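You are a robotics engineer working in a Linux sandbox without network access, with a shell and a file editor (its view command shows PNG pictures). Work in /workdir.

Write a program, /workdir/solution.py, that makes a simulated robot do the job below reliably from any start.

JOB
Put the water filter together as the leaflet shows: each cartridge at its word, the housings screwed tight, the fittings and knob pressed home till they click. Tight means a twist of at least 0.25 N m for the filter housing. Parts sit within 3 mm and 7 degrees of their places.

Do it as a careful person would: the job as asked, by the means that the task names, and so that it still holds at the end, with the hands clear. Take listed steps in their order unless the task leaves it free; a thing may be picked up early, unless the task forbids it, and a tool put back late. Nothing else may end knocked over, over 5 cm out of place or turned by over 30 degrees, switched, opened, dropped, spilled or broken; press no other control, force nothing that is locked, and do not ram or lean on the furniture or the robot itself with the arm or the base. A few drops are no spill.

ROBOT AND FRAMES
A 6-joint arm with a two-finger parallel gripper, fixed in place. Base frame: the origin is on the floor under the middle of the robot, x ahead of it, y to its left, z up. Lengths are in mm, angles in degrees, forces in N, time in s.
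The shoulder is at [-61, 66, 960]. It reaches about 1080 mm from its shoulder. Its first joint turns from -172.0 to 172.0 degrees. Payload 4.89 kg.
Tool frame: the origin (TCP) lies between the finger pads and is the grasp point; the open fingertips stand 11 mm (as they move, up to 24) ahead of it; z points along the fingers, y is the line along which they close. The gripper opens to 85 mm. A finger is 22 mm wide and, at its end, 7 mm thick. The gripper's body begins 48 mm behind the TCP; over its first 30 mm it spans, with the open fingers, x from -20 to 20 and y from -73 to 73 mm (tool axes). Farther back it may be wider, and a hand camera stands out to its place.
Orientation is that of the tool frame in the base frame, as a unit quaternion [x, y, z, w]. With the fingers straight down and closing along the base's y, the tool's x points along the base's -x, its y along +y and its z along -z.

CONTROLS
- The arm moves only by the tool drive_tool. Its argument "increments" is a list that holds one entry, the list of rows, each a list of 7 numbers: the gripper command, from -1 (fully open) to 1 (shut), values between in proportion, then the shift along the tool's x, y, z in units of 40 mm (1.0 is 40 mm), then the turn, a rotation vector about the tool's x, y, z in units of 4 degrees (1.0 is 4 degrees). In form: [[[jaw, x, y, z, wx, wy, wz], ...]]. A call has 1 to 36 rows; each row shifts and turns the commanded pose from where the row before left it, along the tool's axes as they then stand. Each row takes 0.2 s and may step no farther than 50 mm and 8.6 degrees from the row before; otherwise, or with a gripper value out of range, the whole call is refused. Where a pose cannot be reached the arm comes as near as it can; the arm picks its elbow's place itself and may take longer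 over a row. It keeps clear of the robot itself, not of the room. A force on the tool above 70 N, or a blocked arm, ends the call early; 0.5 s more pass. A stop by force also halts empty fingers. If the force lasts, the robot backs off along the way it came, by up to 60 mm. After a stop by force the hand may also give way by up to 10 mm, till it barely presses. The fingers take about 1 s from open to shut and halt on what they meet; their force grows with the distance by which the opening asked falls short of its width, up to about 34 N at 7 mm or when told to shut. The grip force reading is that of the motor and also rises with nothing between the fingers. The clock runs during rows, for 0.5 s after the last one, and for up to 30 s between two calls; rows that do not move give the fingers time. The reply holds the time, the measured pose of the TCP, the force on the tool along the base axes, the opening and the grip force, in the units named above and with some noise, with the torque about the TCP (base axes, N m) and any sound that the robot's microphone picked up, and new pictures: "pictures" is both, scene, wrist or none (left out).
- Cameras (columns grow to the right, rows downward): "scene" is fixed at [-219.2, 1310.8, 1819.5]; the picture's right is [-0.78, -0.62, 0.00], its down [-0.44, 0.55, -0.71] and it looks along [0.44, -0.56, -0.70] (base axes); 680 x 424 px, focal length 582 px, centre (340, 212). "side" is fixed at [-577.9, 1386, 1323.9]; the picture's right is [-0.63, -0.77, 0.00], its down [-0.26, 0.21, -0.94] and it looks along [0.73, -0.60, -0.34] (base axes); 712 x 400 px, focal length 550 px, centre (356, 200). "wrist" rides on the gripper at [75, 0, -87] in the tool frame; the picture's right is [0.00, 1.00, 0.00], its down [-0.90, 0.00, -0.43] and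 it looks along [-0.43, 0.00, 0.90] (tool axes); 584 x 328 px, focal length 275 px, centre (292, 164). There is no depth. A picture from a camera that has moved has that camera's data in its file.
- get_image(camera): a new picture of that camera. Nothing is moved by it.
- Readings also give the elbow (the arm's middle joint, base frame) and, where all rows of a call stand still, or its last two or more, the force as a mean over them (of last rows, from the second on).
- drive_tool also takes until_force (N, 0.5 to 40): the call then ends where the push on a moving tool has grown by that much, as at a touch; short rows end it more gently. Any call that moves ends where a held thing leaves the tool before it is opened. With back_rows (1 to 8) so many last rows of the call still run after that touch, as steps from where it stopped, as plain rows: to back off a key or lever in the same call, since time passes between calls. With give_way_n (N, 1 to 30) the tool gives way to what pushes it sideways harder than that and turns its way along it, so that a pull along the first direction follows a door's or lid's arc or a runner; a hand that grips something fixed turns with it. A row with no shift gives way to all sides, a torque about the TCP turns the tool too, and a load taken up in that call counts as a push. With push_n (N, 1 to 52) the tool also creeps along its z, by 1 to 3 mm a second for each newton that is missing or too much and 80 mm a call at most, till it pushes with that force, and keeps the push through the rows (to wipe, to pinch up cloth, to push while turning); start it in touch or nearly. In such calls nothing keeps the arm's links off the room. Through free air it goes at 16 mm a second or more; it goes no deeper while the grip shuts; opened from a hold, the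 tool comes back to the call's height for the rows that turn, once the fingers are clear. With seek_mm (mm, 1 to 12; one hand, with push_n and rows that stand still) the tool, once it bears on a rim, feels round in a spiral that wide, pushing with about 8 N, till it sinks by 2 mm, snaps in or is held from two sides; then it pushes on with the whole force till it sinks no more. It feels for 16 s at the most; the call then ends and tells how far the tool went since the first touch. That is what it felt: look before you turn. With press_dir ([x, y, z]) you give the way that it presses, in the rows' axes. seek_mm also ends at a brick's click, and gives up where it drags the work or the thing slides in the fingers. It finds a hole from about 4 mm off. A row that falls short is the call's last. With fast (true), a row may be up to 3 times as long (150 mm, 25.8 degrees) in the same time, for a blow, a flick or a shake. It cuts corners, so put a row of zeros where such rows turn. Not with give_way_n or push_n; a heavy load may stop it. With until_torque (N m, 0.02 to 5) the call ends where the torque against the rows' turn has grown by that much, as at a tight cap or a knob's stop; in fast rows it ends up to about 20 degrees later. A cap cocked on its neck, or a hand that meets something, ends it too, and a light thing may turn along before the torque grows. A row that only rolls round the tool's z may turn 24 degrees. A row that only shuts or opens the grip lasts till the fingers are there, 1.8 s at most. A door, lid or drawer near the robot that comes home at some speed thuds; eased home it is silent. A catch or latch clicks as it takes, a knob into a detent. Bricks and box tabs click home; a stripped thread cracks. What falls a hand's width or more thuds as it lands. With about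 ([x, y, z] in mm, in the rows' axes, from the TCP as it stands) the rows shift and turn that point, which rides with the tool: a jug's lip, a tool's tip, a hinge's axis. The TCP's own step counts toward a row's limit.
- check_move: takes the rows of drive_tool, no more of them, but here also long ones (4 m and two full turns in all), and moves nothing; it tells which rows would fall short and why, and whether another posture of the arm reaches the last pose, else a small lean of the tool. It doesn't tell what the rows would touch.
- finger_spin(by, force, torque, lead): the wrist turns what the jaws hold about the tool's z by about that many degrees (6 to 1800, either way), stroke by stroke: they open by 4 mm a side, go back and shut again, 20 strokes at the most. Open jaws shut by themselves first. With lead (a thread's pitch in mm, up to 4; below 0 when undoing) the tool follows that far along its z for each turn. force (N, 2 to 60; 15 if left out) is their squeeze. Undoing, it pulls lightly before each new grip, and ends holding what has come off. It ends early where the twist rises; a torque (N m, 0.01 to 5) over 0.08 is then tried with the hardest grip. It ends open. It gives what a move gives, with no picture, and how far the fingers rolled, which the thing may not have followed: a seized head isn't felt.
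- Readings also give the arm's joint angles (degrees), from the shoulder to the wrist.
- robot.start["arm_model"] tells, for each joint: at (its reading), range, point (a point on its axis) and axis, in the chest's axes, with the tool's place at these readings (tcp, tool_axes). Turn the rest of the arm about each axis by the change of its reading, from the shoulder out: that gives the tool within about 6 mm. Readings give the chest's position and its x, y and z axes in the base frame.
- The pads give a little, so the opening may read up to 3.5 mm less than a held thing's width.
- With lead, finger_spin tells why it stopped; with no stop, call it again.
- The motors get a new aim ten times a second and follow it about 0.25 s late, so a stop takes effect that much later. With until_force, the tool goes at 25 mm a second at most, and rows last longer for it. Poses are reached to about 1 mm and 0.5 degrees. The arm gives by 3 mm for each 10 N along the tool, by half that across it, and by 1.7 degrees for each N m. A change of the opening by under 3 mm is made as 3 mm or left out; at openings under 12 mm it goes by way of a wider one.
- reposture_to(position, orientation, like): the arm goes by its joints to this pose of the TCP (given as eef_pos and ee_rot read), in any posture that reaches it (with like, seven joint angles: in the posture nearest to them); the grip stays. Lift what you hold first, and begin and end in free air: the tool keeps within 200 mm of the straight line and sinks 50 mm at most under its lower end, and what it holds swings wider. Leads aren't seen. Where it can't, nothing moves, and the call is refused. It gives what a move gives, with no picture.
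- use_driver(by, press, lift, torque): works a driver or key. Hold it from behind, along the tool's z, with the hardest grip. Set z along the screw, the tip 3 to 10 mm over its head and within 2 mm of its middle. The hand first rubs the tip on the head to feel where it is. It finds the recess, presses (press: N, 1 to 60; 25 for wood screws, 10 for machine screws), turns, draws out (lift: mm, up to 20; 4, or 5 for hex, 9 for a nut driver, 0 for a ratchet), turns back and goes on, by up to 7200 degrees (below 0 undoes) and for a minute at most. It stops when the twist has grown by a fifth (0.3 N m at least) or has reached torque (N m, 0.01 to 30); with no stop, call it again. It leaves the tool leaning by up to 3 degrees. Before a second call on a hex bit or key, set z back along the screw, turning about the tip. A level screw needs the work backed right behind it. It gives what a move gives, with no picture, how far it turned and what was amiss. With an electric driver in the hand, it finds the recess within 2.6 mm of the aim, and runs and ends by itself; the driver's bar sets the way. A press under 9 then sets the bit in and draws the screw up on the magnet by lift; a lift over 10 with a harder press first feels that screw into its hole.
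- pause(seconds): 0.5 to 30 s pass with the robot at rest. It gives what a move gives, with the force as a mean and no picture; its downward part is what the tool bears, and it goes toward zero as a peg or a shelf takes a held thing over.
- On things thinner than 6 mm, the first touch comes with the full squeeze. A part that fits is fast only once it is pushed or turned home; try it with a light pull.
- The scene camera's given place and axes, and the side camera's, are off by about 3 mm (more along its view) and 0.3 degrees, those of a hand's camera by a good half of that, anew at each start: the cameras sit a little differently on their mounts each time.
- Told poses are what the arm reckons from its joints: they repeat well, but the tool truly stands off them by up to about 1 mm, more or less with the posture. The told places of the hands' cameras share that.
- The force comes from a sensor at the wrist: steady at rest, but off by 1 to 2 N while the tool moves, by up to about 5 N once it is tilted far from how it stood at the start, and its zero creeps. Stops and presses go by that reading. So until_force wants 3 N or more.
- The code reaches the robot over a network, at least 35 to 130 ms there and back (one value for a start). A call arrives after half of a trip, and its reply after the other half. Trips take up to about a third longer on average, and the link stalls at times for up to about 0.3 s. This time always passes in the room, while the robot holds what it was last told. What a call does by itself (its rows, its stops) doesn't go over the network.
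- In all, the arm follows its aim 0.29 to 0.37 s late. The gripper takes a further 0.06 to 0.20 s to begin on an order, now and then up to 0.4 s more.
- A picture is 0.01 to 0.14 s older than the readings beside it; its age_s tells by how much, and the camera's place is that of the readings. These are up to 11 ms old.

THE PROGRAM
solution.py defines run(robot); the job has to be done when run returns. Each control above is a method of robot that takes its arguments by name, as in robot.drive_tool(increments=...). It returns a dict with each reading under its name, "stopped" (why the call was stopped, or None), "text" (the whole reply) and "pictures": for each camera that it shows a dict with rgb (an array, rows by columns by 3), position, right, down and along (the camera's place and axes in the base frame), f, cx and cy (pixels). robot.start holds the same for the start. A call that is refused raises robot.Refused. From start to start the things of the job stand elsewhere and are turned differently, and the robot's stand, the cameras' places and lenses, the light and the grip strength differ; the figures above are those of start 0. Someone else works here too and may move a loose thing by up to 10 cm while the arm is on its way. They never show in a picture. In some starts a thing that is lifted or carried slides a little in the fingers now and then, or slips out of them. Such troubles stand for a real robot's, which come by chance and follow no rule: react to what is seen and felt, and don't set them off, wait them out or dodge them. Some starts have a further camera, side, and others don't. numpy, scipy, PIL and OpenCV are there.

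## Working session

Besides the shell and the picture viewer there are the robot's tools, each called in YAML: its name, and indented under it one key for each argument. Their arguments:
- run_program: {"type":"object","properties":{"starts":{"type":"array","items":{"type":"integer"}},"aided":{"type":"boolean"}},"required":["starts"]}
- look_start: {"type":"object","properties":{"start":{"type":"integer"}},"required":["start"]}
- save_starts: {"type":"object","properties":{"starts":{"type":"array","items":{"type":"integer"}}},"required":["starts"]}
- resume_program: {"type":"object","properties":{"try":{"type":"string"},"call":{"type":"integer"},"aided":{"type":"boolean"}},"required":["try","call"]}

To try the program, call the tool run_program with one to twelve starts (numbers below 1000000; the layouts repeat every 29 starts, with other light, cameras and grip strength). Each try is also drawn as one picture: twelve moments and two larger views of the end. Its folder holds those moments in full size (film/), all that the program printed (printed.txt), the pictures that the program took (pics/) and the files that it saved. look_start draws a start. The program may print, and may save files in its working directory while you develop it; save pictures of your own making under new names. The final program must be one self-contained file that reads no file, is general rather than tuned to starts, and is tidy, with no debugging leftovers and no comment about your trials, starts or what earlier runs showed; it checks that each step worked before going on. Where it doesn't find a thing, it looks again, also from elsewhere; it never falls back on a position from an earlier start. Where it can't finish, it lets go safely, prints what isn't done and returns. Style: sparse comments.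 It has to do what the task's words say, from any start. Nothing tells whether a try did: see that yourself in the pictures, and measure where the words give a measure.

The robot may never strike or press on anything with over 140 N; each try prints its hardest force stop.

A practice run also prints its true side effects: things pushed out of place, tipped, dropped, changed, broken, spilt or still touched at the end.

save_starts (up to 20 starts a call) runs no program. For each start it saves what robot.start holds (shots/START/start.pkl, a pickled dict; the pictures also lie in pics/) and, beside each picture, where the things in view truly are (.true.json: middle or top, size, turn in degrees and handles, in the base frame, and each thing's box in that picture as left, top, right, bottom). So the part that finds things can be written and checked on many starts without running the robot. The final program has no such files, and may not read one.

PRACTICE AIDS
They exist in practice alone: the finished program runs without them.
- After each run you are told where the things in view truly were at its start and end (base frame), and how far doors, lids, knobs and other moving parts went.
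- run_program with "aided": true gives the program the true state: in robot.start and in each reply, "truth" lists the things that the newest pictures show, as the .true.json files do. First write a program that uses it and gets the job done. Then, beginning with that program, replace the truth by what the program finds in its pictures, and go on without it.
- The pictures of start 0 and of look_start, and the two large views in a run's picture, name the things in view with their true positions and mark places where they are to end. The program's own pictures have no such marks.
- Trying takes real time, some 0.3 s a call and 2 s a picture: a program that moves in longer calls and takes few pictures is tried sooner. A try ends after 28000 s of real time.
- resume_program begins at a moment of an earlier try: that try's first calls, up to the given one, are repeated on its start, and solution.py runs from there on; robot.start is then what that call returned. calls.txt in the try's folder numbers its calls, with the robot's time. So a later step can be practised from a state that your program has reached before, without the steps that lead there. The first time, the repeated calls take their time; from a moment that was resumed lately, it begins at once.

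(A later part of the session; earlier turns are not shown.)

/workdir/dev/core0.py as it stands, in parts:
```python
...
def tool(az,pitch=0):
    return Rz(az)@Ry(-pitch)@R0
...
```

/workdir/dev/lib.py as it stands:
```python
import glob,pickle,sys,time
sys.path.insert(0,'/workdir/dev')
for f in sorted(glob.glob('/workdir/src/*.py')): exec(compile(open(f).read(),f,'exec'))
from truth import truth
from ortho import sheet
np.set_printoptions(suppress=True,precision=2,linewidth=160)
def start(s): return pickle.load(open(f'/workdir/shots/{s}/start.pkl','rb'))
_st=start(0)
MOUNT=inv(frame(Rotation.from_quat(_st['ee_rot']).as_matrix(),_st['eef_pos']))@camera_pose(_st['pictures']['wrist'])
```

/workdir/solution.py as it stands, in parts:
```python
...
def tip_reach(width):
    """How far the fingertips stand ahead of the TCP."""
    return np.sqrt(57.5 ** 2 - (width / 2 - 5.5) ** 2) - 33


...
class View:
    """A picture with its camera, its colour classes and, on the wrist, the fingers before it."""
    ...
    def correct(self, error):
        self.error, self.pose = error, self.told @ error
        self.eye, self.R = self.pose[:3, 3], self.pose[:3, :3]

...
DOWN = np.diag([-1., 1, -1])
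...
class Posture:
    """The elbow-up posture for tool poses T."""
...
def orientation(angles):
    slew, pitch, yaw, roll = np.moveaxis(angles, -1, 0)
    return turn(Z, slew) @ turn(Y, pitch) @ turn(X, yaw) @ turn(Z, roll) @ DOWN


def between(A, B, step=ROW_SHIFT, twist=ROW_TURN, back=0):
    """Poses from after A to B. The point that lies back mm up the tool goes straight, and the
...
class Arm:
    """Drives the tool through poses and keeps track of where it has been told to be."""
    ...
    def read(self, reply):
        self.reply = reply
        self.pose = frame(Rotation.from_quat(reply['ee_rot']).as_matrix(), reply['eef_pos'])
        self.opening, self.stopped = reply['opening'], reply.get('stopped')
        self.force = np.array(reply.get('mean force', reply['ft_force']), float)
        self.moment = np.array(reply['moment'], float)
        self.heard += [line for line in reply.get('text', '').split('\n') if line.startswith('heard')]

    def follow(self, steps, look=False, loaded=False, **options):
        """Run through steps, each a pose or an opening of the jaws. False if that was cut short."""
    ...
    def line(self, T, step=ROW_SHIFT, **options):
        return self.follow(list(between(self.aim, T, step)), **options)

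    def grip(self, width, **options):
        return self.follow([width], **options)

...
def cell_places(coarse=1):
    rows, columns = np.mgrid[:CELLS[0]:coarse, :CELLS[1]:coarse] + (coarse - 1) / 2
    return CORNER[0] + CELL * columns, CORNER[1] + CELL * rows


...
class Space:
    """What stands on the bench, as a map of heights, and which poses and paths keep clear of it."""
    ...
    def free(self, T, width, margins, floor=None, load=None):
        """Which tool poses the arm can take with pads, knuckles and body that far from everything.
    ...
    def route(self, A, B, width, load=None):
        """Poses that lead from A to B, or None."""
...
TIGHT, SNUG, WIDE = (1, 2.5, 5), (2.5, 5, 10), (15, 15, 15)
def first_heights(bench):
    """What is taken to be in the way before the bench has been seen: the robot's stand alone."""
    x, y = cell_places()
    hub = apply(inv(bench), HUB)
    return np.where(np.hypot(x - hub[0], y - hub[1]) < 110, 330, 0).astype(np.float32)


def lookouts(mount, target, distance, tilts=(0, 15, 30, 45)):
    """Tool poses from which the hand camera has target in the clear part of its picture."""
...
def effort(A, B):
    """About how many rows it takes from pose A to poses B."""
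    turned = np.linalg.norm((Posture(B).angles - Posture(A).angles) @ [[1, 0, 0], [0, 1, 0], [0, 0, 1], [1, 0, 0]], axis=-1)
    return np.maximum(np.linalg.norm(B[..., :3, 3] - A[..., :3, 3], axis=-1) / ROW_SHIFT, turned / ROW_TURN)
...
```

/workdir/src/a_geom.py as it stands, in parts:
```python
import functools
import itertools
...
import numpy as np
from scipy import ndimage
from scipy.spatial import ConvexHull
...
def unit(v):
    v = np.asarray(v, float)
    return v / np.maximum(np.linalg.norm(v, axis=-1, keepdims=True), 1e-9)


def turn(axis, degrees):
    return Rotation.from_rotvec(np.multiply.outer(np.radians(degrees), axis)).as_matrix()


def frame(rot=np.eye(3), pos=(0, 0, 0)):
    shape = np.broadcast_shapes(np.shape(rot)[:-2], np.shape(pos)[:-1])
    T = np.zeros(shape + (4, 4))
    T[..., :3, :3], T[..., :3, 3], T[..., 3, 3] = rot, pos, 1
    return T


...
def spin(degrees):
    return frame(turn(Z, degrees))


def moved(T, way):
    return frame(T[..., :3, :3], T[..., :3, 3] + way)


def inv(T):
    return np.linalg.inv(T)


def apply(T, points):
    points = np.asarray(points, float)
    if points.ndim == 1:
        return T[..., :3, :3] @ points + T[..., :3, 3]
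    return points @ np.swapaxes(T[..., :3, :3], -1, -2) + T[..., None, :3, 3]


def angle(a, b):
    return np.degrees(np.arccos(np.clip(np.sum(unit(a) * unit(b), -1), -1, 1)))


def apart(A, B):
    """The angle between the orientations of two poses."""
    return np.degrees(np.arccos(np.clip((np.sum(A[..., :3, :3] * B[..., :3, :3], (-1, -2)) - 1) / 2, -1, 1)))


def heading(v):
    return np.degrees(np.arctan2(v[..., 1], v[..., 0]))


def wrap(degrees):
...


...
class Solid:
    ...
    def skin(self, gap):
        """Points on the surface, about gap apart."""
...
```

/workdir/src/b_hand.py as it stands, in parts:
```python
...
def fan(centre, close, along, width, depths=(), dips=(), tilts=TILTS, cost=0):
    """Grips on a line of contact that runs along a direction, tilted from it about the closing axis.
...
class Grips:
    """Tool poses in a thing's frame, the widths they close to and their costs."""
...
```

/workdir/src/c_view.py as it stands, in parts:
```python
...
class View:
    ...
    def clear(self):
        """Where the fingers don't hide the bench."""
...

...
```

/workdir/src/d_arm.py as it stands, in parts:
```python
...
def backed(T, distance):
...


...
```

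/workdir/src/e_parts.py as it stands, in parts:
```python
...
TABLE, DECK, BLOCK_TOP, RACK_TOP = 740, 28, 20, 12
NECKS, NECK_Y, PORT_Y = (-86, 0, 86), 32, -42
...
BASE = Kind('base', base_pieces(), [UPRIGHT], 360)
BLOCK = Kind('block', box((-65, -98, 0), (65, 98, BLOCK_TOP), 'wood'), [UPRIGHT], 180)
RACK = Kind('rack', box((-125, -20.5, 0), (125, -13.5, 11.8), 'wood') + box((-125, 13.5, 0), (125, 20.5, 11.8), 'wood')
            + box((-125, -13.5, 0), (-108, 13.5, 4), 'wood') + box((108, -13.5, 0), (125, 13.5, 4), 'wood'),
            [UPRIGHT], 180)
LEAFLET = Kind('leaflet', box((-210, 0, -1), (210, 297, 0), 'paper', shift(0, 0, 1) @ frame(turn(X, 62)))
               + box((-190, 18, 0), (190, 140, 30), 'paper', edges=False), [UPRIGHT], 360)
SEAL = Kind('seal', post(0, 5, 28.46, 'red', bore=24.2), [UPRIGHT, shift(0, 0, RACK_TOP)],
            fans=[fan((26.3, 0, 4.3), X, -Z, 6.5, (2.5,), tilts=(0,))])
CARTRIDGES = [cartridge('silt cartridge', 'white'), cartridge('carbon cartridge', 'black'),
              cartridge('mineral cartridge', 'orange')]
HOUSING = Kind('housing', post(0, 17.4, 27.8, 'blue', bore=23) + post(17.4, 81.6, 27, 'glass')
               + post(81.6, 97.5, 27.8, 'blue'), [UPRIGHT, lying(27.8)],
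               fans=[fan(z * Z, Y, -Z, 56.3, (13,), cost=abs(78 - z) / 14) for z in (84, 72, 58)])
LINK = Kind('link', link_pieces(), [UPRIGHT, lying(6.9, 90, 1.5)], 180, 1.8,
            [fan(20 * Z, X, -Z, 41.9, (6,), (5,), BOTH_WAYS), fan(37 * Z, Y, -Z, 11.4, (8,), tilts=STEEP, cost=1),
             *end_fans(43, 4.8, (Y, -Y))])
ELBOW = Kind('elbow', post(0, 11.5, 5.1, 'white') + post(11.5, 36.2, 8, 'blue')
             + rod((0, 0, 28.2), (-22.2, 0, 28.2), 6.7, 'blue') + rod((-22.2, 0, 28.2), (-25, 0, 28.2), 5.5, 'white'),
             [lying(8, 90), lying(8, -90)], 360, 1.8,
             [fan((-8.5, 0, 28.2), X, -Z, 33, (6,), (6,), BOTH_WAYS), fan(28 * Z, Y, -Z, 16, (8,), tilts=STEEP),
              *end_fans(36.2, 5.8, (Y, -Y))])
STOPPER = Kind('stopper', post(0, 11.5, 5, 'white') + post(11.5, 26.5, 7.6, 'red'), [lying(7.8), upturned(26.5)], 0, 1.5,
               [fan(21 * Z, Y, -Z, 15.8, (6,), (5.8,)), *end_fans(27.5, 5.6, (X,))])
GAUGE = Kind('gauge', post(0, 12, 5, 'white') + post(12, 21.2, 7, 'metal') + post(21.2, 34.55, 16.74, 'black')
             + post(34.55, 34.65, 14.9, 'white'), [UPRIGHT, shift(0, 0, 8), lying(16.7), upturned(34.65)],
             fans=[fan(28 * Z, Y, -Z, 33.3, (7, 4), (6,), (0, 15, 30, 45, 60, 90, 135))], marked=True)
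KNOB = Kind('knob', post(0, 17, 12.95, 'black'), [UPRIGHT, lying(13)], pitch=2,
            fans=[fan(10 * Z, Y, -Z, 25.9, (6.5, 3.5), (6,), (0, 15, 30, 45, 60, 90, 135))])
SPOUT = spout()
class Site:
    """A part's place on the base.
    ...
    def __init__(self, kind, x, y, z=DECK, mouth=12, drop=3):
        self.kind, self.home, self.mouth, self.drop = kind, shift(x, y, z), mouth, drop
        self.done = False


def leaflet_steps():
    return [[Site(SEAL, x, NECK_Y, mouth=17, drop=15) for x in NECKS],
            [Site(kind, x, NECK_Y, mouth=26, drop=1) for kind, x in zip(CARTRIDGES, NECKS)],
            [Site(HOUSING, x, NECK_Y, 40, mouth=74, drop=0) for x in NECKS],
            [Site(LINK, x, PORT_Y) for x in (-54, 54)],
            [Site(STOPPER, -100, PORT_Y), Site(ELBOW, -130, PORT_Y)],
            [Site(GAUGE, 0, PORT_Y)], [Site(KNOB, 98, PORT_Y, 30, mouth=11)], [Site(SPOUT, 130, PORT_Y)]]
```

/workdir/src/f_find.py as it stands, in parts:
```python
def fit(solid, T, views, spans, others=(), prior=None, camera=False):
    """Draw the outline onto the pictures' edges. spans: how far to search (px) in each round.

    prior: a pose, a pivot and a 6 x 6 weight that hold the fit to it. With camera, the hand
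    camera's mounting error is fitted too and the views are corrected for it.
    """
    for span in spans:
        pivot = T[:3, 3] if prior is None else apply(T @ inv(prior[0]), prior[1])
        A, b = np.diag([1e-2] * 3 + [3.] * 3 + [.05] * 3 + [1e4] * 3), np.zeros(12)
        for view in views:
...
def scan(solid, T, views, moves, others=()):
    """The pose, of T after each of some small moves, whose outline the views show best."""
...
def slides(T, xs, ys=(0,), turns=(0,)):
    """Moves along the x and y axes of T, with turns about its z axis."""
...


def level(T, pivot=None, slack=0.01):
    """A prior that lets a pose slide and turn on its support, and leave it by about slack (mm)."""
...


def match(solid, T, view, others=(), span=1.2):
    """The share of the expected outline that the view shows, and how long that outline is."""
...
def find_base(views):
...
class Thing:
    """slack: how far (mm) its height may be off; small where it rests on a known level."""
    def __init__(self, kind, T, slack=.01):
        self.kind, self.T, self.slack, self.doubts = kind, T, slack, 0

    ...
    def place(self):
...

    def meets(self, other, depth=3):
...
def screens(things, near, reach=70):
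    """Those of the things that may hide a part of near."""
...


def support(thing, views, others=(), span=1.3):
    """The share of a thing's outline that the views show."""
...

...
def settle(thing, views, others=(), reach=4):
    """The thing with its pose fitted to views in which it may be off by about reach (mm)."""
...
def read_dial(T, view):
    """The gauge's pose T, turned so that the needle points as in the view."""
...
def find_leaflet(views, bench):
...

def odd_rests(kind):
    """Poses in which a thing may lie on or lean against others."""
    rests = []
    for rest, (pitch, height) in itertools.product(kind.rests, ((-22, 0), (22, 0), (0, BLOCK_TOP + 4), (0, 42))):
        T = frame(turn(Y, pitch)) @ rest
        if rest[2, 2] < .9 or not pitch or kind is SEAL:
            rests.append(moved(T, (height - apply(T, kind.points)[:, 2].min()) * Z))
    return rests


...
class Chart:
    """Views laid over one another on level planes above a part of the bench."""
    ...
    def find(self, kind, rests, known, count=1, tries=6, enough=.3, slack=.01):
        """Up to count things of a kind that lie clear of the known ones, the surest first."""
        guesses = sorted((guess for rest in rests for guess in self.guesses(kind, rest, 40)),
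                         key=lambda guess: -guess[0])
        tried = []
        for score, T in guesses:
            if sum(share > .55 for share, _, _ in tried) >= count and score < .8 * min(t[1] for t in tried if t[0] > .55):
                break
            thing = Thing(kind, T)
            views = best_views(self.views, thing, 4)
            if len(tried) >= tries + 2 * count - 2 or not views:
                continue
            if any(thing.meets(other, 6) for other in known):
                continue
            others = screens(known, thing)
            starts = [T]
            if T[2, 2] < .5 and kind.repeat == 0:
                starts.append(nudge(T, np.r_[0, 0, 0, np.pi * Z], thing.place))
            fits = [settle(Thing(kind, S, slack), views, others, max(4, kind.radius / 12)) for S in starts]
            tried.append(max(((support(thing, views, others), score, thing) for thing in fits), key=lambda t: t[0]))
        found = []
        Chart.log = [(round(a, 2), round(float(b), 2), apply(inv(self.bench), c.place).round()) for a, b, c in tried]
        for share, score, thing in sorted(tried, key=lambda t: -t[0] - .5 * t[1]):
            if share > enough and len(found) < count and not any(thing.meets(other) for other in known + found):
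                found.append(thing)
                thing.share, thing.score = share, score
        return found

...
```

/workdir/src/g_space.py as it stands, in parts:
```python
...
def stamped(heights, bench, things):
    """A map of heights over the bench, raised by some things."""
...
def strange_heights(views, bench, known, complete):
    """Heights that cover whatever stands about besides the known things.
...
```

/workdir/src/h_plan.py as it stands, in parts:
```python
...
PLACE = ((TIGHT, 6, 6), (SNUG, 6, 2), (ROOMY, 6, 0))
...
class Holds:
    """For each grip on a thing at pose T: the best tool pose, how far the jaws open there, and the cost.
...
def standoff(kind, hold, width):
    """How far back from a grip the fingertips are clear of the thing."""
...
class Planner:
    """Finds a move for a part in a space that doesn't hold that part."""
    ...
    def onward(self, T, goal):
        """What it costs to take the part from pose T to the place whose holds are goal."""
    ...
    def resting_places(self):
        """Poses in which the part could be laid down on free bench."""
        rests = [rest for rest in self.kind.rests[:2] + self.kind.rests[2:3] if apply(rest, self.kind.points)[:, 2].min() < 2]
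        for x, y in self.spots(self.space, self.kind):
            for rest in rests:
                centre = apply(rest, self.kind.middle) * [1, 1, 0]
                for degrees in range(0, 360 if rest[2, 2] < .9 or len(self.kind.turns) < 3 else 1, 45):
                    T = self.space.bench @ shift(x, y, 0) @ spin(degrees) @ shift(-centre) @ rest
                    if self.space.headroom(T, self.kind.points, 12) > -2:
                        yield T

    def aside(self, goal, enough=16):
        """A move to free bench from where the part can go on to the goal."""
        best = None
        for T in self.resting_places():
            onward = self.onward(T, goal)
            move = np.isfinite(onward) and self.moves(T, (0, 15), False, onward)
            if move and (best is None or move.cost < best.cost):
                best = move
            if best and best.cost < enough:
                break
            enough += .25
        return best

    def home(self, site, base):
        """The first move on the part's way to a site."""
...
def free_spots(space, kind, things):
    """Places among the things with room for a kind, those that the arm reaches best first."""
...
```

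```bash
cd /workdir && cat > src/i_bench.py <<'E'


# ---------------------------------------------------------------- keeping track of the bench

class Changed(Exception):
    """Things are not as they were taken to be, so the step has to be planned anew."""


class Stuck(Exception):
    """The job can't go on."""


KIT = [(HOUSING, 3), *((kind, 1) for kind in CARTRIDGES[::-1]), (SEAL, 3), (LINK, 2), (ELBOW, 1), (STOPPER, 1),
       (GAUGE, 1), (KNOB, 1), (SPOUT, 1)]
TOUR = ((420, 150), (420, -70), (240, -80), (240, 170), (60, 170), (60, -80), (-110, -70), (-110, 150), (-290, 130),
        (-290, -60))
AREA = np.array([(-420, -290), (480, 370)])


def weights(axes, shifts, turns):
    """A fit's 6 x 6 prior weight from weights along and about three axes."""
    return linalg.block_diag(axes @ np.diag(shifts) @ axes.T, axes @ np.diag(turns) @ axes.T)


class Bench:
    """Knows where things are, and moves the hand about to look at them."""

    def __init__(self, robot):
        self.arm, self.error = Arm(robot), np.eye(4)
        self.base, self.loose, self.fitted = None, [], []
        self.frame, self.strange, self.cover = None, None, 0

    def things(self, without=None):
        fitted = [Thing(site.kind, self.base.T @ site.home) for site in self.fitted]
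        return [thing for thing in [self.base, *self.loose, *fitted] if thing is not without]

    def space(self, without=None):
        return Space(self.frame, stamped(np.maximum(self.strange, self.cover), self.frame, self.things(without)))

    def view(self):
        view = self.arm.view()
        view.correct(self.error)
        note('view', len(PICS), np.round(view.tool[:3, 3]), self.arm.reply['t'])  #dbg
        PICS.append(0)  #dbg
        return view

    def path(self, space, T, width, load=None):
        path = space.route(self.arm.aim, T, width, load)
        for x, y in ((0, -60), (200, 0), (-150, -60)) if path is None else ():
            middle = frame(DOWN, apply(self.frame, (x, y, 300)))
            middle = frame(orientation(Posture(middle).angles * [1, 0, 0, 0]), middle[:3, 3])
            legs = space.route(self.arm.aim, middle, width, load), space.route(middle, T, width, load)
            if None not in legs:
                return legs[0] + legs[1]
        return path

    def travel(self, space, T, width):
        """Bring the empty hand to pose T with that opening, and take a view. None if there is no way."""
        arm = self.arm
        path = self.path(space, T, min(width, arm.opening))
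        if path is None:
            return None
        jaws = [width] if abs(width - arm.jaws) > 1 else []
        if not arm.follow(jaws + path if width < arm.opening else path + jaws, look=True):
            note('travel cut', arm.stopped)  #dbg
            arm.line(moved(arm.aim, 30 * Z), 15)
            raise Changed
        return self.view()

    def look_at(self, target, distance, space=None, facing=None, tilt=0):
        """A view of a point, if possible with the camera's side of the hand facing that way."""
        space, width = space or self.space(), max(self.arm.opening, 50)
        for reach in (distance, distance + 50, distance + 120):
            poses, tilts = lookouts(self.arm.mount, target, reach)
            cost = effort(self.arm.aim, poses) + .35 * np.abs(tilts - tilt)
            if facing is not None:
                cost += .15 * angle(poses[:, :3, 0] * [1, 1, 0], facing)
            order = np.argsort(cost)[:300]
            for index in order[space.free(poses[order], width, WIDE)][:3]:
                view = self.travel(space, poses[index], width)
                if view:
                    return view
        return None

    def look_round(self, target, distance):
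        """Views of a point from two sides."""
        space = self.space()
        first = self.look_at(target, distance, space, tilt=15)
        aside = self.arm.aim[:3, 1] * [1, 1, 0] * distance / 3
        second = self.look_at(target + aside, distance, space) or self.look_at(target - aside, distance, space)
        return [view for view in (first, second) if view]

    def tour(self, stops, space):
        views = [self.look_at(apply(self.frame, (x, y, 0)), 370, space, -self.frame[:3, 1]) for x, y in stops]
        return [view for view in views if view]

    def first_sight(self):
        """The base's pose from the first pictures, or from views to either side."""
        arm = self.arm
        pictures = arm.robot.start['pictures']
        T = find_base([self.view()]) if 'wrist' in pictures else None
        if T is None:
            T = find_base([View(picture) for name, picture in pictures.items() if name != 'wrist'])
        start = moved(arm.aim, 80 * Z)
        for degrees in (90, 180, -90, 0):
            if T is None:
                arm.line(start @ spin(degrees), look=True)
                T = find_base([self.view()])
        if T is None:
            raise Stuck('the filter base was not found')
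        return T

    def survey(self):
        """Look over the whole bench, calibrate the hand camera on the base, and find the kit."""
        T = self.frame = self.first_sight()
        self.base, self.strange = Thing(BASE, T), first_heights(T)
        self.cover = np.clip((cell_places()[1] - 110) * 2.5, 175, 420).astype(np.float32)
        space = self.space()
        views = self.tour(TOUR, space)
        T = fit(BASE.solid, T, views, (10, 10, 8, 6, 4), prior=level(T))
        close = [self.look_at(apply(T, 30 * Z), 280, space, side * T[:3, 0], 20) for side in (-1, 1)]
        views += [view for view in close if view]
        T = fit(BASE.solid, T, views, (8, 8, 6, 6, 5, 4, 4, 3, 3, 2, 2, 1.5, 1.5), prior=level(T), camera=True)
        self.error, self.frame, self.base = views[0].error, T, Thing(BASE, T)
        self.loose = find_leaflet(views, T)
        chart = Chart(views, T, *AREA)
        for kind, count in [(BLOCK, 1), (RACK, 1), *KIT]:
            self.loose += chart.find(kind, kind.rests[:2], self.things(), count)
        note('survey', [(t.kind.name, round(getattr(t, 'share', 0), 2)) for t in self.loose])  #dbg
        self.strange, self.cover = strange_heights(views, T, self.things(), False), 60
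        for thing in [thing for thing in self.loose if thing.kind.fans and thing.share < .48]:
            self.loose.remove(thing)
            self.admit(thing)
        for kind, count in KIT:
            if self.count(kind) < count:
                self.search(chart, kind, count - self.count(kind))
        self.strange = strange_heights(views, T, self.things(), all(self.count(kind) == count for kind, count in KIT))
        self.cover = 0

    def count(self, kind):
        return sum(thing.kind is kind for thing in self.things())

    def admit(self, thing):
        """Look closely at what may be a thing, and take it up if it is one."""
        self.loose.append(thing)
        views = self.look_round(thing.place, 190 + thing.kind.radius)
        self.loose.remove(thing)
        if not views:
            return None
        others = screens(self.things(), thing)
        thing.slack = 3
        thing = settle(settle(thing, views, others), views, others, 2)
        resting = at_rest(thing, self.frame)
        thing = settle(resting, views, others, 2) if resting else thing
        share = support(thing, views, others)
        note('admit', thing.kind.name, round(share, 2), bool(resting), self.local(thing.T))  #dbg
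        if share < (.36 if resting else .42) or any(thing.meets(other) for other in self.things()):
            return None
        self.loose.append(thing)
        return thing

    def search(self, chart, kind, count=1):
        """Find things of a kind in a chart, however they lie."""
        found = []
        for rests, slack in ((kind.rests, .01), (odd_rests(kind), 3)):
            for thing in chart.find(kind, rests, self.things(), count + 1, enough=.27, slack=slack):
                if len(found) < count:
                    found += filter(None, [self.admit(thing)])
            if len(found) == count:
                break
        return found

    def seek(self, kind, near=None):
        """Find a thing that has gone astray: near a point, else anywhere on the bench."""
        note('seek', kind.name, near)  #dbg
        self.cover = 100 if kind.radius > 40 else 45
        try:
            found = []
            if near is not None:
                centre = apply(inv(self.frame), near) * [1, 1, 0]
                views = self.look_round(apply(self.frame, centre), 340)
                low, high = np.clip([centre[:2] - 190, centre[:2] + 190], *AREA)
                found = self.search(Chart(views, self.frame, low, high), kind) if views else []
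            for offset in ((0, 0), (-45, 40)):
                if not found:
                    found = self.search(Chart(self.tour(np.add(TOUR, offset), self.space()), self.frame, *AREA), kind)
            return found[0] if found else None
        finally:
            self.cover = 0

    def lose(self, thing, near):
        self.loose.remove(thing)
        found = self.seek(thing.kind, near)
        if found:
            found.doubts = thing.doubts + (np.linalg.norm(found.place - thing.place) < 6)
        raise Changed

    def confirm(self, thing, views):
        """Refit a thing to close views of it, and make sure that its neighbours are still in place."""
        others = screens(self.things(thing), thing)
        seen = settle(thing, views, others)
        share = support(seen, views[-1:], others)
        note('confirm', thing.kind.name, round(share, 2), np.round(seen.place - thing.place, 1), round(float(apart(seen.T, thing.T)), 1))  #dbg
        if share < .27 and thing.doubts < 2:
            self.lose(thing, thing.place)
        if share >= .27:
            thing.T = seen.T
        for other in self.loose:
            gap = np.linalg.norm(other.place - thing.place) - other.kind.radius
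            if other is not thing and other.kind.fans and not other.doubts and gap < 130:
                share, length = match(other.kind.solid, other.T, views[-1], screens(self.things(), other, 150), 3)
                if length > 45 and share < .13:
                    note('neighbour', other.kind.name, round(share, 2), length)  #dbg
                    self.lose(other, other.place)

    def sight_base(self, view, spot, others=()):
        """The base's pose as this view has it around a spot on it."""
        T = self.base.T
        others = [*others, *screens(self.things(), self.base, 0)]
        prior = T, apply(T, spot), weights(np.eye(3), (8, 8, 8), (3e6, 3e6, 2e5))
        seen = fit(BASE.solid, T, [view], (3.5, 3, 2.5, 2, 1.5, 1.5), others, prior)
        share, length = match(BASE.solid, seen, view, others, 1.5)
        note('base', round(share, 2), length, np.round(apply(inv(T) @ seen, spot) - spot, 1), round(float(heading((inv(T) @ seen)[:3, 0])), 2))  #dbg
        if length < 60:
            return T
        if share < .3:
            return None
        self.base.T = frame(turn(Z, heading(seen[:3, 0])), (*seen[:2, 3], TABLE))
        return seen

    def refind_base(self, views):
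        T = find_base(views)
        T = fit(BASE.solid, self.base.T if T is None else T, views, (10, 8, 6, 4, 3, 2, 1.5), screens(self.things(), self.base, 0),
                level(self.base.T if T is None else T))
        self.base.T = T

    def local(self, T):  #dbg
        T = inv(self.base.T) @ T  #dbg
        return np.round(T[:3, 3], 1), 'tilt', round(float(angle(T[:3, 2], Z)), 1), 'yaw', round(float(heading(T[:3, 0] if abs(T[2, 2]) > .7 else T[:3, 2])), 1)  #dbg
E
cat > src/j_job.py <<'E'


# ---------------------------------------------------------------- the job

SEARCH = ((0, 0), (1.8, 0), (-1.8, 0), (3.6, 0), (-3.6, 0), (0, 1.8), (0, -1.8), (5.4, 0), (-5.4, 0))
TIGHT_TWIST = .3


def sight_load(kind, held, view):
    """A held part's pose in the tool's frame, as a view shows it; it may have slid between the pads."""
    axes, pivot = view.tool[:3, :3], apply(view.tool, 14 * Z)
    ray = unit(pivot - view.eye)
    firm = weights(np.column_stack([ray, axes[:, 1], np.cross(ray, axes[:, 1])]), (60, 20, 4), (4e3, 2e4, 4e3))

    def fitted(T):
        T = fit(kind.solid, T, [view], (2.5, 2, 1.5, 1.5), prior=(T, pivot, firm))
        share, length = match(kind.solid, T, view)
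        return share * min(length, 40) / 40, T

    share, T = fitted(view.tool @ held)
    pads = frame(axes @ turn(X, -90), pivot)
    steps = np.arange(-13, 13.1, 1)
    slid = scan(kind.solid, view.tool @ held, [view], slides(pads, steps, steps, np.arange(-20, 21, 4)))
    slid_share, slid = fitted(fitted(slid)[1])
    note('load', kind.name, round(share, 2), delta(view.tool @ held, T, view.tool), 'slid', round(slid_share, 2), delta(view.tool @ held, slid, view.tool))  #dbg
    if slid_share > max(1.2 * share + .04, .25):
        T = slid
    elif share < .15:
        return held
    return inv(view.tool) @ T


def presses(kind):
    """Tool poses in a part's frame that bear on it from above."""
    if kind is SPOUT:
        return Grips(fan(15.5 * Z, Y, -Z, 18.5, dips=(.5,), tilts=(45, -45, 52, -52, 60, -60)))
    grips = fan(kind.points[:, 2].max() * Z, Y, -Z, 50.5 if kind is SEAL else 0, (.5,), tilts=(0,))
    return Grips([(S @ G, *rest) for S in spin(np.arange(0, 180, 15)) for G, *rest in grips])


class Job(Bench):
    def __init__(self, robot):
        super().__init__(robot)
        self.steps = leaflet_steps()

    def misfit(self, part, site):
        """How a part stands off its site: sideways, upward, tilted and turned."""
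        T = inv(self.base.T @ site.home) @ part.T
        repeat = 360 if part.kind.marked else part.kind.repeat
        turned = abs(wrap(heading(T[:3, 0]) * 360 / repeat)) * repeat / 360 if repeat else 0
        return np.hypot(*T[:2, 3]), T[2, 3], angle(T[:3, 2], Z), turned

    def sits(self, part, site):
        aside, above, tilt, turned = self.misfit(part, site)
        high = {SEAL: 19, HOUSING: 3.5}.get(part.kind, 4.5 if part.kind in CARTRIDGES else 8)
        return aside < 4 and above < high and tilt < (20 if part.kind is SEAL else 10) and turned < 4.5

    def on_base(self, part):
        x, y, z = apply(inv(self.base.T) @ part.T, part.kind.points).T
        return np.any((np.abs(x) < 142) & (np.abs(y) < 64) & (z > DECK - 3))

    def planner(self, part, without=None):
        things = [thing for thing in self.things(part) if thing is not without]
        space = Space(self.frame, stamped(self.strange, self.frame, things))
        return Planner(space, part, lambda space, kind: free_spots(space, kind, self.extent))

    def choose(self, site):
        """The next part to move for a site, and how."""
        for part in self.loose:
            if part.kind.fans and part.kind is not site.kind and self.on_base(part):
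                move = self.planner(part).aside()
                if move:
                    return part, move
        parts = [part for part in self.loose if part.kind is site.kind]
        if not parts and not self.seek(site.kind):
            raise Stuck(f'no {site.kind.name} was found')
        parts = sorted((part for part in self.loose if part.kind is site.kind),
                       key=lambda part: np.linalg.norm(part.place - apply(self.base.T, site.home[:3, 3])))
        for part in [part for part in parts if self.on_base(part)] + parts:
            move = self.planner(part).home(site, self.base.T)
            if move:
                return part, move
        for part, other in itertools.product(parts, self.loose):
            gap = np.linalg.norm(other.place - part.place) - other.kind.radius - part.kind.radius
            if other is not part and other.kind.fans and gap < 70 and self.planner(part, other).home(site, self.base.T):
                move = self.planner(other).aside()
                if move:
                    return other, move
        return None

    def pick(self, part, move):
        """Grip a part; its pose in the tool's frame."""
        arm, kind, planned = self.arm, part.kind, part.T
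        space, near = self.space(), standoff(kind, move.hold, move.width)
        views = []
        for back in (near + 60, near):
            pose = backed(part.T @ move.hold, back)
            if back > near and not space.free(pose, move.gape, SNUG)[0]:
                continue
            if views:
                arm.line(pose, 20, look=True)
            views.append(self.view() if views else self.travel(space, pose, move.gape))
            if views[-1] is None:
                raise Stuck(f'there is no way to the {kind.name}')
            self.confirm(part, views if part.slack > .1 else views[-1:])
            if kind.marked and (T := read_dial(part.T, views[-1])) is not None:
                part.T = T
            if np.linalg.norm(part.place - apply(planned, kind.middle)) > 4 or apart(part.T, planned) > 7:
                raise Changed
        pose = part.T @ move.hold
        arm.line(pose, 5, until_force=6)
        short = np.linalg.norm(arm.pose[:3, 3] - pose[:3, 3])
        if short < 3.5:
            if arm.stopped:
                arm.line(moved(arm.aim, 1.2 * Z))
            arm.grip(0, look=True, loaded=True)
        note('pick', kind.name, 'short', round(short, 1), arm.stopped, 'opening', arm.opening, move.width, 'F', arm.force)  #dbg
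        if short >= 3.5 or not -4.5 < arm.opening - move.width < 3.5:
            arm.grip(move.gape)
            arm.line(backed(arm.aim, near), 10)
            self.lose(part, part.place)
        view, held = self.view(), inv(arm.pose) @ part.T
        held[1, 3] = inv(move.hold)[1, 3]
        T = view.tool @ held
        prior = level(T, apply(view.tool, 14 * Z), max(part.slack, .1))
        prior[2][:] += weights(np.eye(3), (5, 5, 5), (3e3, 3e3, 3e3))
        others = screens(self.things(part), part)
        seen = fit(kind.solid, T, [view], (3, 2.5, 2, 1.5, 1.5), others, prior)
        share = support(Thing(kind, seen), [view], others)
        note('held', round(share, 2), delta(T, seen, view.tool))  #dbg
        return inv(view.tool) @ seen if share > .25 else held

    def carrying(self, part, width):
        """Make sure that the part is still in the hand."""
        arm = self.arm
        if arm.opening < width - 4.5 or 'left the tool' in (arm.stopped or ''):
            note('dropped', arm.stopped, arm.opening, arm.heard)  #dbg
            near = arm.pose[:3, 3]
            arm.grip(max(width + 10, 30))
            self.lose(part, near)

    def bring(self, part, held, width, target):
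        """Carry the part to the pose target; a view from there, or None if there is no way."""
        space, pose = self.space(part), target @ inv(held)
        path = self.path(space, pose, width, apply(held, part.kind.solid.skin(7)))
        if path is None or not space.free(pose, width, TIGHT)[0]:
            return None
        arrived = self.arm.follow(path, look=True)
        self.carrying(part, width)
        note('bring', arrived, len(path), self.arm.stopped, self.arm.opening)  #dbg
        return self.view() if arrived else None

    def lower(self, pose, width, part):
        """Go down to a pose, or till something is touched."""
        arm = self.arm
        slow = moved(pose, 18 * Z)
        steps = [*between(arm.aim, slow, 5)] if arm.aim[2, 3] > slow[2, 3] else []
        arm.follow(steps + [*between(steps[-1] if steps else arm.aim, pose, 2.2)], loaded=True, until_force=5.5)
        self.carrying(part, width)

    def let_go(self, part, held):
        """Open, draw back, and take a view of the part."""
        arm = self.arm
        width = arm.opening + 6.5
        arm.grip(width, loaded=True)
        near = standoff(part.kind, inv(held), width)
        far = backed(arm.aim, near + 50)
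        steps = [arm.aim, *between(arm.aim, backed(arm.aim, near), 9)]
        if self.space(part).free(far, width, SNUG)[0]:
            steps += [*between(steps[-1], far, 25)]
        arm.follow(steps, look=True)
        return self.view()

    def lay(self, part, held, width, target):
        """Put a held part down on the bench."""
        view = self.bring(part, held, width, moved(target, 15 * Z))
        if view:
            held = sight_load(part.kind, held, view)
            self.lower(moved(target, -2 * Z) @ inv(held), width, part)
        else:
            self.lower(moved(self.arm.aim, (TABLE - self.arm.aim[2, 3]) * Z), width, part)
        part.T = self.arm.pose @ held
        view = self.let_go(part, held)
        resting = at_rest(part, self.frame)
        part.T, part.slack, part.doubts = (resting or part).T, .01 if resting else 3, 0
        self.confirm(part, [view])

    def insert(self, part, held, move, site):
        """Bring a held part down into its site; its pose in the hand then, or None if it won't go."""
        arm, kind, width = self.arm, part.kind, move.width
        local, spot = inv(self.base.T) @ move.target, site.home[:3, 3]
        view = self.bring(part, held, width, moved(move.target, (site.mouth + 14) * Z))
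        for attempt, (along, aside) in enumerate(SEARCH):
            if view is None:
                return None
            held = sight_load(kind, held, view)
            base = self.sight_base(view, spot, [(kind.solid, view.tool @ held)])
            if base is None:
                self.base_lost = True
                return None
            height = (inv(base @ local) @ arm.pose @ held)[2, 3]
            if attempt and height < site.drop + 3.5:
                return held
            pose = base @ local @ inv(held)
            if not self.space(part).free(moved(pose, (site.drop + 3) * Z), width + 5, TIGHT, 0)[0]:
                note('no room')  #dbg
                return None
            sideways = unit(pose[:3, 1] * [1, 1, 0])
            pose = moved(pose, aside * sideways + along * np.cross(sideways, Z))
            if attempt:
                arm.line(moved(arm.aim, 4 * Z), 4, loaded=True)
            arm.line(moved(pose, (height + (4 if attempt else 0)) * Z), 10)
            self.lower(moved(pose, (site.drop - 3.5) * Z), width, part)
            height = (inv(base @ local) @ arm.pose @ held)[2, 3]
            note('insert', kind.name, attempt, 'height', round(height, 1), arm.stopped, arm.force, arm.heard)  #dbg
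            if height < site.drop + 3.5:
                return held
            view = self.view()
        return None

    def sight_seated(self, part, site, view):
        """Refit a part that should be in its site."""
        kind, others = part.kind, screens(self.things(part), part)
        base = self.sight_base(view, site.home[:3, 3], [(kind.solid, part.T)])
        base = self.base.T if base is None else base
        T = frame(turn(Z, heading(part.T[:3, 0])), apply(base, site.home[:3, 3]))
        T = scan(kind.solid, T, [view], moved(np.eye(4), np.outer(np.arange(-1, min(site.mouth, 18), .7), Z)), others)
        T = fit(kind.solid, T, [view], (3, 2.5, 2, 1.5, 1.5), others, (T, T[:3, 3], weights(np.eye(3), (40, 40, 3), (1e4, 1e4, 30))))
        if kind.marked and (dial := read_dial(T, view)) is not None:
            T = dial
        share, length = match(kind.solid, T, view, others)
        part.T, part.slack = self.base.T @ inv(base) @ T, 1
        note('seated', kind.name, round(share, 2), length, np.round(self.misfit(part, site), 1))  #dbg
        return share > .25 and length > 20

    def check_seated(self, part, site, view):
        if not self.sight_seated(part, site, view):
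            view = self.look_at(part.place, 200, facing=-self.frame[:3, 1], tilt=30)
            if not view or not self.sight_seated(part, site, view):
                self.lose(part, part.place)

    def carry(self, part, move, site):
        note('CARRY', part.kind.name, self.local(part.T), 'to', self.local(move.target), 'seated' if move.seated else 'aside', 'cost', round(move.cost, 1), 'gape', move.gape, 'tilts', np.round([angle((T @ move.hold)[:3, 2], -Z) for T in (part.T, move.target)]))  #dbg
        held = self.pick(part, move)
        origin = self.arm.pose @ held
        if not move.seated:
            return self.lay(part, held, move.width, move.target)
        self.base_lost = False
        seated = self.insert(part, held, move, site)
        if seated is None:
            self.lay(part, held, move.width, origin)
            if self.base_lost:
                self.refind_base(self.look_round(self.base.place, 340))
            return None
        part.T = self.arm.pose @ seated
        part.T = moved(part.T, -self.misfit(part, site)[1] * Z)
        return self.check_seated(part, site, self.let_go(part, seated))

    def press(self, part, site, forces):
        """Bear on a part from above till it clicks."""
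        arm, kind, grips = self.arm, part.kind, presses(part.kind)
        spare = 7 if kind is SPOUT else 0
        tiers = [(margins, spare, dislike) for margins, _, dislike in PLACE]
        holds = Holds(self.space(part), kind, self.base.T @ site.home, tiers, grips)
        costs = holds.costs + .1 * effort(arm.aim, holds.poses)
        if not np.isfinite(costs.min()):
            raise Stuck(f'there is no room to press the {kind.name}')
        hold, width = inv(self.base.T) @ holds.poses[costs.argmin()], grips.widths[0]
        view = self.travel(self.space(), backed(self.base.T @ hold, 65), width + spare)
        if view is None:
            raise Stuck(f'there is no way to the {kind.name}')
        if self.sight_seated(part, site, view) and not self.sits(part, site):
            raise Changed
        pose = self.base.T @ hold
        above = moved(pose, (max(self.misfit(part, site)[1], 0) + 5) * Z)
        arm.line(above, 5 if spare else 20, **({'until_force': 6} if spare else {}))
        if spare:
            arm.grip(width)
        arm.heard.clear()
        for force in forces:
            arm.line(moved(pose, -(force / 2 + 4) * Z), 1.5, loaded=True, until_force=force)
            note('press', kind.name, force, np.round(apply(inv(self.base.T), arm.pose[:3, 3]) - hold[:3, 3], 1), arm.stopped, arm.force, arm.heard)  #dbg
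            if arm.heard:
                break
        clicked = bool(arm.heard) and 'pop' not in arm.heard[-1]
        arm.follow([*between(arm.aim, above, 6), *([width + spare] if spare else []), *between(above, backed(above, 60), 12)], look=True)
        self.check_seated(part, site, self.view())
        return clicked

    def screw(self, part, site):
        """Turn a housing down its neck, stroke by stroke, till it is tight."""
        arm, width = self.arm, HOUSING.grips.widths[0]

        def pose(turned):
            top = apply(self.base.T @ site.home, (97.5 - 21 + tip_reach(width) - min(turned / 180, 6)) * Z)
            return frame(turn(Z, Posture(frame(DOWN, top)).angles[0] + 160) @ DOWN, top)

        def stroke(degrees, step, **options):
            before = Posture(arm.pose).angles[3]
            rows = int(np.ceil(abs(degrees) / step))
            arm.follow([*(arm.aim @ spin(np.arange(1, rows + 1) * degrees / rows))], **options)
            return np.round(arm.reply['joint angles'][-1], 1), before

        view = self.travel(self.space(), backed(pose(0), 40), width + 14)
        if view is None:
            raise Stuck('there is no way to the housing')
        if self.sight_seated(part, site, view) and not self.sits(part, site):
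            raise Changed
        turned, tight = 0, False
        while not tight and turned < 1600:
            arm.line(pose(turned), 5, until_force=8)
            arm.follow([0, backed(arm.aim, -1.2)], loaded=True)
            zero, start = arm.moment[2], Posture(arm.pose).angles[3]
            if abs(arm.opening - width) > 4:
                break
            quick = np.clip(900 - turned, 0, 320)
            if quick:
                stroke(quick, 23, loaded=True, until_torque=.16)
            if not arm.stopped and quick < 320:
                stroke(320 - quick, 4, loaded=True, until_torque=TIGHT_TWIST)
            tight = bool(arm.stopped)
            if tight:
                note('stopped', arm.stopped, round(start - Posture(arm.pose).angles[3]), round(arm.moment[2] - zero, 2), arm.force, arm.heard)  #dbg
                for _ in range(12):
                    if arm.moment[2] - zero > TIGHT_TWIST + .04 or Posture(arm.aim).angles[3] < -166:
                        break
                    stroke(3, 3, loaded=True)
                tight = arm.moment[2] - zero > TIGHT_TWIST
            done = start - Posture(arm.pose).angles[3]
            turned += done
            note('stroke', round(turned), round(arm.moment[2] - zero, 2), arm.force, arm.opening, arm.heard)  #dbg
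            arm.grip(width + 11, loaded=True)
            if not tight:
                stroke(-done, 23)
        arm.grip(width + 11)
        arm.line(backed(arm.aim, 70), 15, look=True)
        site.home = moved(site.home, -6 * Z)
        self.check_seated(part, site, self.view())
        if not tight:
            site.home = moved(site.home, 6 * Z)
        return tight

    def finish(self, part, site):
        """Whether a part that sits in its site is now home."""
        if part.kind is HOUSING:
            return self.screw(part, site)
        if part.kind is SEAL and (self.misfit(part, site)[1] > 2.5 or self.misfit(part, site)[2] > 5):
            self.press(part, site, (7,))
        elif part.kind is not SEAL and part.kind not in CARTRIDGES:
            self.press(part, site, (26, 38))
        aside, above, tilt, turned = self.misfit(part, site)
        return above < 3 and tilt < 7 and turned < 6

    def work_on(self, sites):
        """One move or one finishing touch for a step's open sites."""
        for site in sites:
            for part in self.loose:
                if part.kind is site.kind and self.sits(part, site):
                    if self.finish(part, site):
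                        self.loose.remove(part)
                        self.fitted.append(site)
                        note('DONE', site.kind.name, self.arm.reply['t'])  #dbg
                        checkpoint(self)  #dbg
                    return
        for site in sites:
            if choice := self.choose(site):
                self.carry(*choice, site)
                return
        raise Stuck(f'the {sites[0].kind.name} lies where it cannot be gripped')

    def assemble(self):
        if self.base is None:  #dbg
            self.survey()  #dbg
            checkpoint(self)  #dbg
            if STOP_AFTER_SURVEY: return  #dbg
        self.extent = [Thing(thing.kind, thing.T) for thing in self.things()]
        for step in self.steps:
            for _ in range(8 * len(step) + 4):
                if sites := [site for site in step if site not in self.fitted]:
                    with contextlib.suppress(Changed):
                        self.work_on(sites)
            if any(site not in self.fitted for site in step):
                raise Stuck(f'the {step[0].kind.name} did not go home')

    def withdraw(self):
        self.arm.line(moved(self.arm.aim, max(TABLE + 260 - self.arm.aim[2, 3], 20) * Z), 25)


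def run(robot):
    job = Job(robot)
    restore(job)  #dbg
    try:
        job.assemble()
    except Stuck as reason:
        print('Stopped:', reason)
    job.withdraw()
    left = [site.kind.name for step in job.steps for site in step if site not in job.fitted]
    print('Not done: ' + ', '.join(left) if left else 'The water filter is assembled.')
E
cat > dev/dbg.py <<'E'


import os, pickle, time
PICS = []
STOP_AFTER_SURVEY = False
KINDS = {k.name: k for k in [BASE, BLOCK, RACK, LEAFLET] + [k for k, _ in KIT]}
np.set_printoptions(suppress=True, precision=2, linewidth=200)
def note(*a):
    with open('log.txt', 'a') as f: print(*a, file=f)
def delta(A, B, tool):
    p = apply(tool, 14 * Z)
    D = B @ inv(A)
    return str(np.round((apply(D, p) - p) @ tool[:3, :3], 1)) + str(np.round(Rotation.from_matrix(D[:3, :3]).as_rotvec(degrees=True) @ tool[:3, :3], 1))
def dump(job):
    sites = [s for st in job.steps for s in st]
    return dict(t=job.arm.reply['t'], error=job.error, base=job.base.T, frame=job.frame, strange=job.strange[::4, ::4].copy(), aim=job.arm.aim, jaws=job.arm.jaws,
                loose=[(t.kind.name, t.T, t.slack) for t in job.loose], fitted=[(sites.index(s), s.home) for s in job.fitted])
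def load(job, d):
    sites = [s for st in job.steps for s in st]
    job.error, job.base, job.frame = d['error'], Thing(BASE, d['base']), d['frame']
    job.strange = np.kron(d['strange'], np.ones((4, 4))).astype(np.float32)
    job.loose = [Thing(KINDS[n], T, s) for n, T, s in d['loose']]
    job.fitted = [sites[i] for i, _ in d['fitted']]
    for i, h in d['fitted']: sites[i].home = h
def checkpoint(job):
    pickle.dump(dump(job), open('state%02d.pkl' % len(job.fitted), 'wb'))
    note('checkpoint', len(job.fitted), job.arm.reply['t'])
RESUME = None
def restore(job):
    if RESUME and job.arm.reply['t'] > 1:
        d = pickle.load(open(RESUME, 'rb')); load(job, d); job.arm.jaws = d['jaws']
E
python - <<'E'
s=open('/workdir/src/a_geom.py').read()
s=s.replace("import functools","import contextlib\nimport functools").replace("from scipy import ndimage","from scipy import linalg, ndimage")
open('/workdir/src/a_geom.py','w').write(s)
s=open('/workdir/src/f_find.py').read()
s=s.replace('''def odd_rests(kind):''','''def at_rest(thing, bench):
    """The thing put exactly into the one of its rests that it is near, or None."""
    T = inv(bench) @ thing.T
    for rest in thing.kind.rests:
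        if thing.kind.repeat == 0 and abs(rest[2, 2]) < .9:
            rest = rest @ spin(heading(rest[2, :3]) - heading(T[2, :3]))
        R = T[:3, :3] @ rest[:3, :3].T
        S = spin(np.degrees(np.arctan2(R[1, 0] - R[0, 1], R[0, 0] + R[1, 1]))) @ rest
        gap = apply(T, thing.kind.middle) - apply(S, thing.kind.middle)
        if abs(gap[2]) < 3.5 and apart(S, T) < np.clip(300 / thing.kind.radius, 5, 14):
            return Thing(thing.kind, bench @ moved(S, gap * [1, 1, 0]))
    return None


def odd_rests(kind):''')
s=s.replace("        Chart.log = [(round(a, 2), round(float(b), 2), apply(inv(self.bench), c.place).round()) for a, b, c in tried]\n","        Chart.log = [(round(a, 2), round(float(b), 2), apply(inv(self.bench), c.place).round()) for a, b, c in tried]  #dbg\n")
s=s.replace("thing.share, thing.score = share, score","thing.share = share")
s=s.replace("self.kind, self.T, self.slack, self.doubts = kind, T, slack, 0","self.kind, self.T, self.slack, self.share, self.doubts = kind, T, slack, 1, 0")
open('/workdir/src/f_find.py','w').write(s)
s=open('/workdir/src/h_plan.py').read()
s=s.replace("def aside(self, goal, enough=16):","def aside(self, goal=None, enough=16):").replace("onward = self.onward(T, goal)\n","onward = self.onward(T, goal) if goal else 0\n")
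s=s.replace("self.kind.rests[:2] + self.kind.rests[2:3]","self.kind.rests[:3]")
open('/workdir/src/h_plan.py','w').write(s)
s=open('/workdir/src/e_parts.py').read()
s=s.replace("[Site(HOUSING, x, NECK_Y, 40, mouth=74, drop=0) for x in NECKS]","[Site(HOUSING, x, NECK_Y, 40, mouth=74, drop=0) for x in sorted(NECKS, key=abs)]")
s=s.replace("        self.done = False\n","")
open('/workdir/src/e_parts.py','w').write(s)
s=open('/workdir/dev/lib.py').read()
s=s.replace("from truth import","exec(open('/workdir/dev/dbg.py').read())\nfrom truth import")
open('/workdir/dev/lib.py','w').write(s)
E
cat > dev/build.sh <<'E'
#!/bin/bash
cd /workdir; (cat src/*.py dev/dbg.py; for x in "$@"; do echo "$x"; done) > solution.py; python -c "import solution" && wc -l solution.py; rm -rf __pycache__
E
chmod +x dev/build.sh; dev/build.sh "STOP_AFTER_SURVEY=True"
```

```text
2078 solution.py
```

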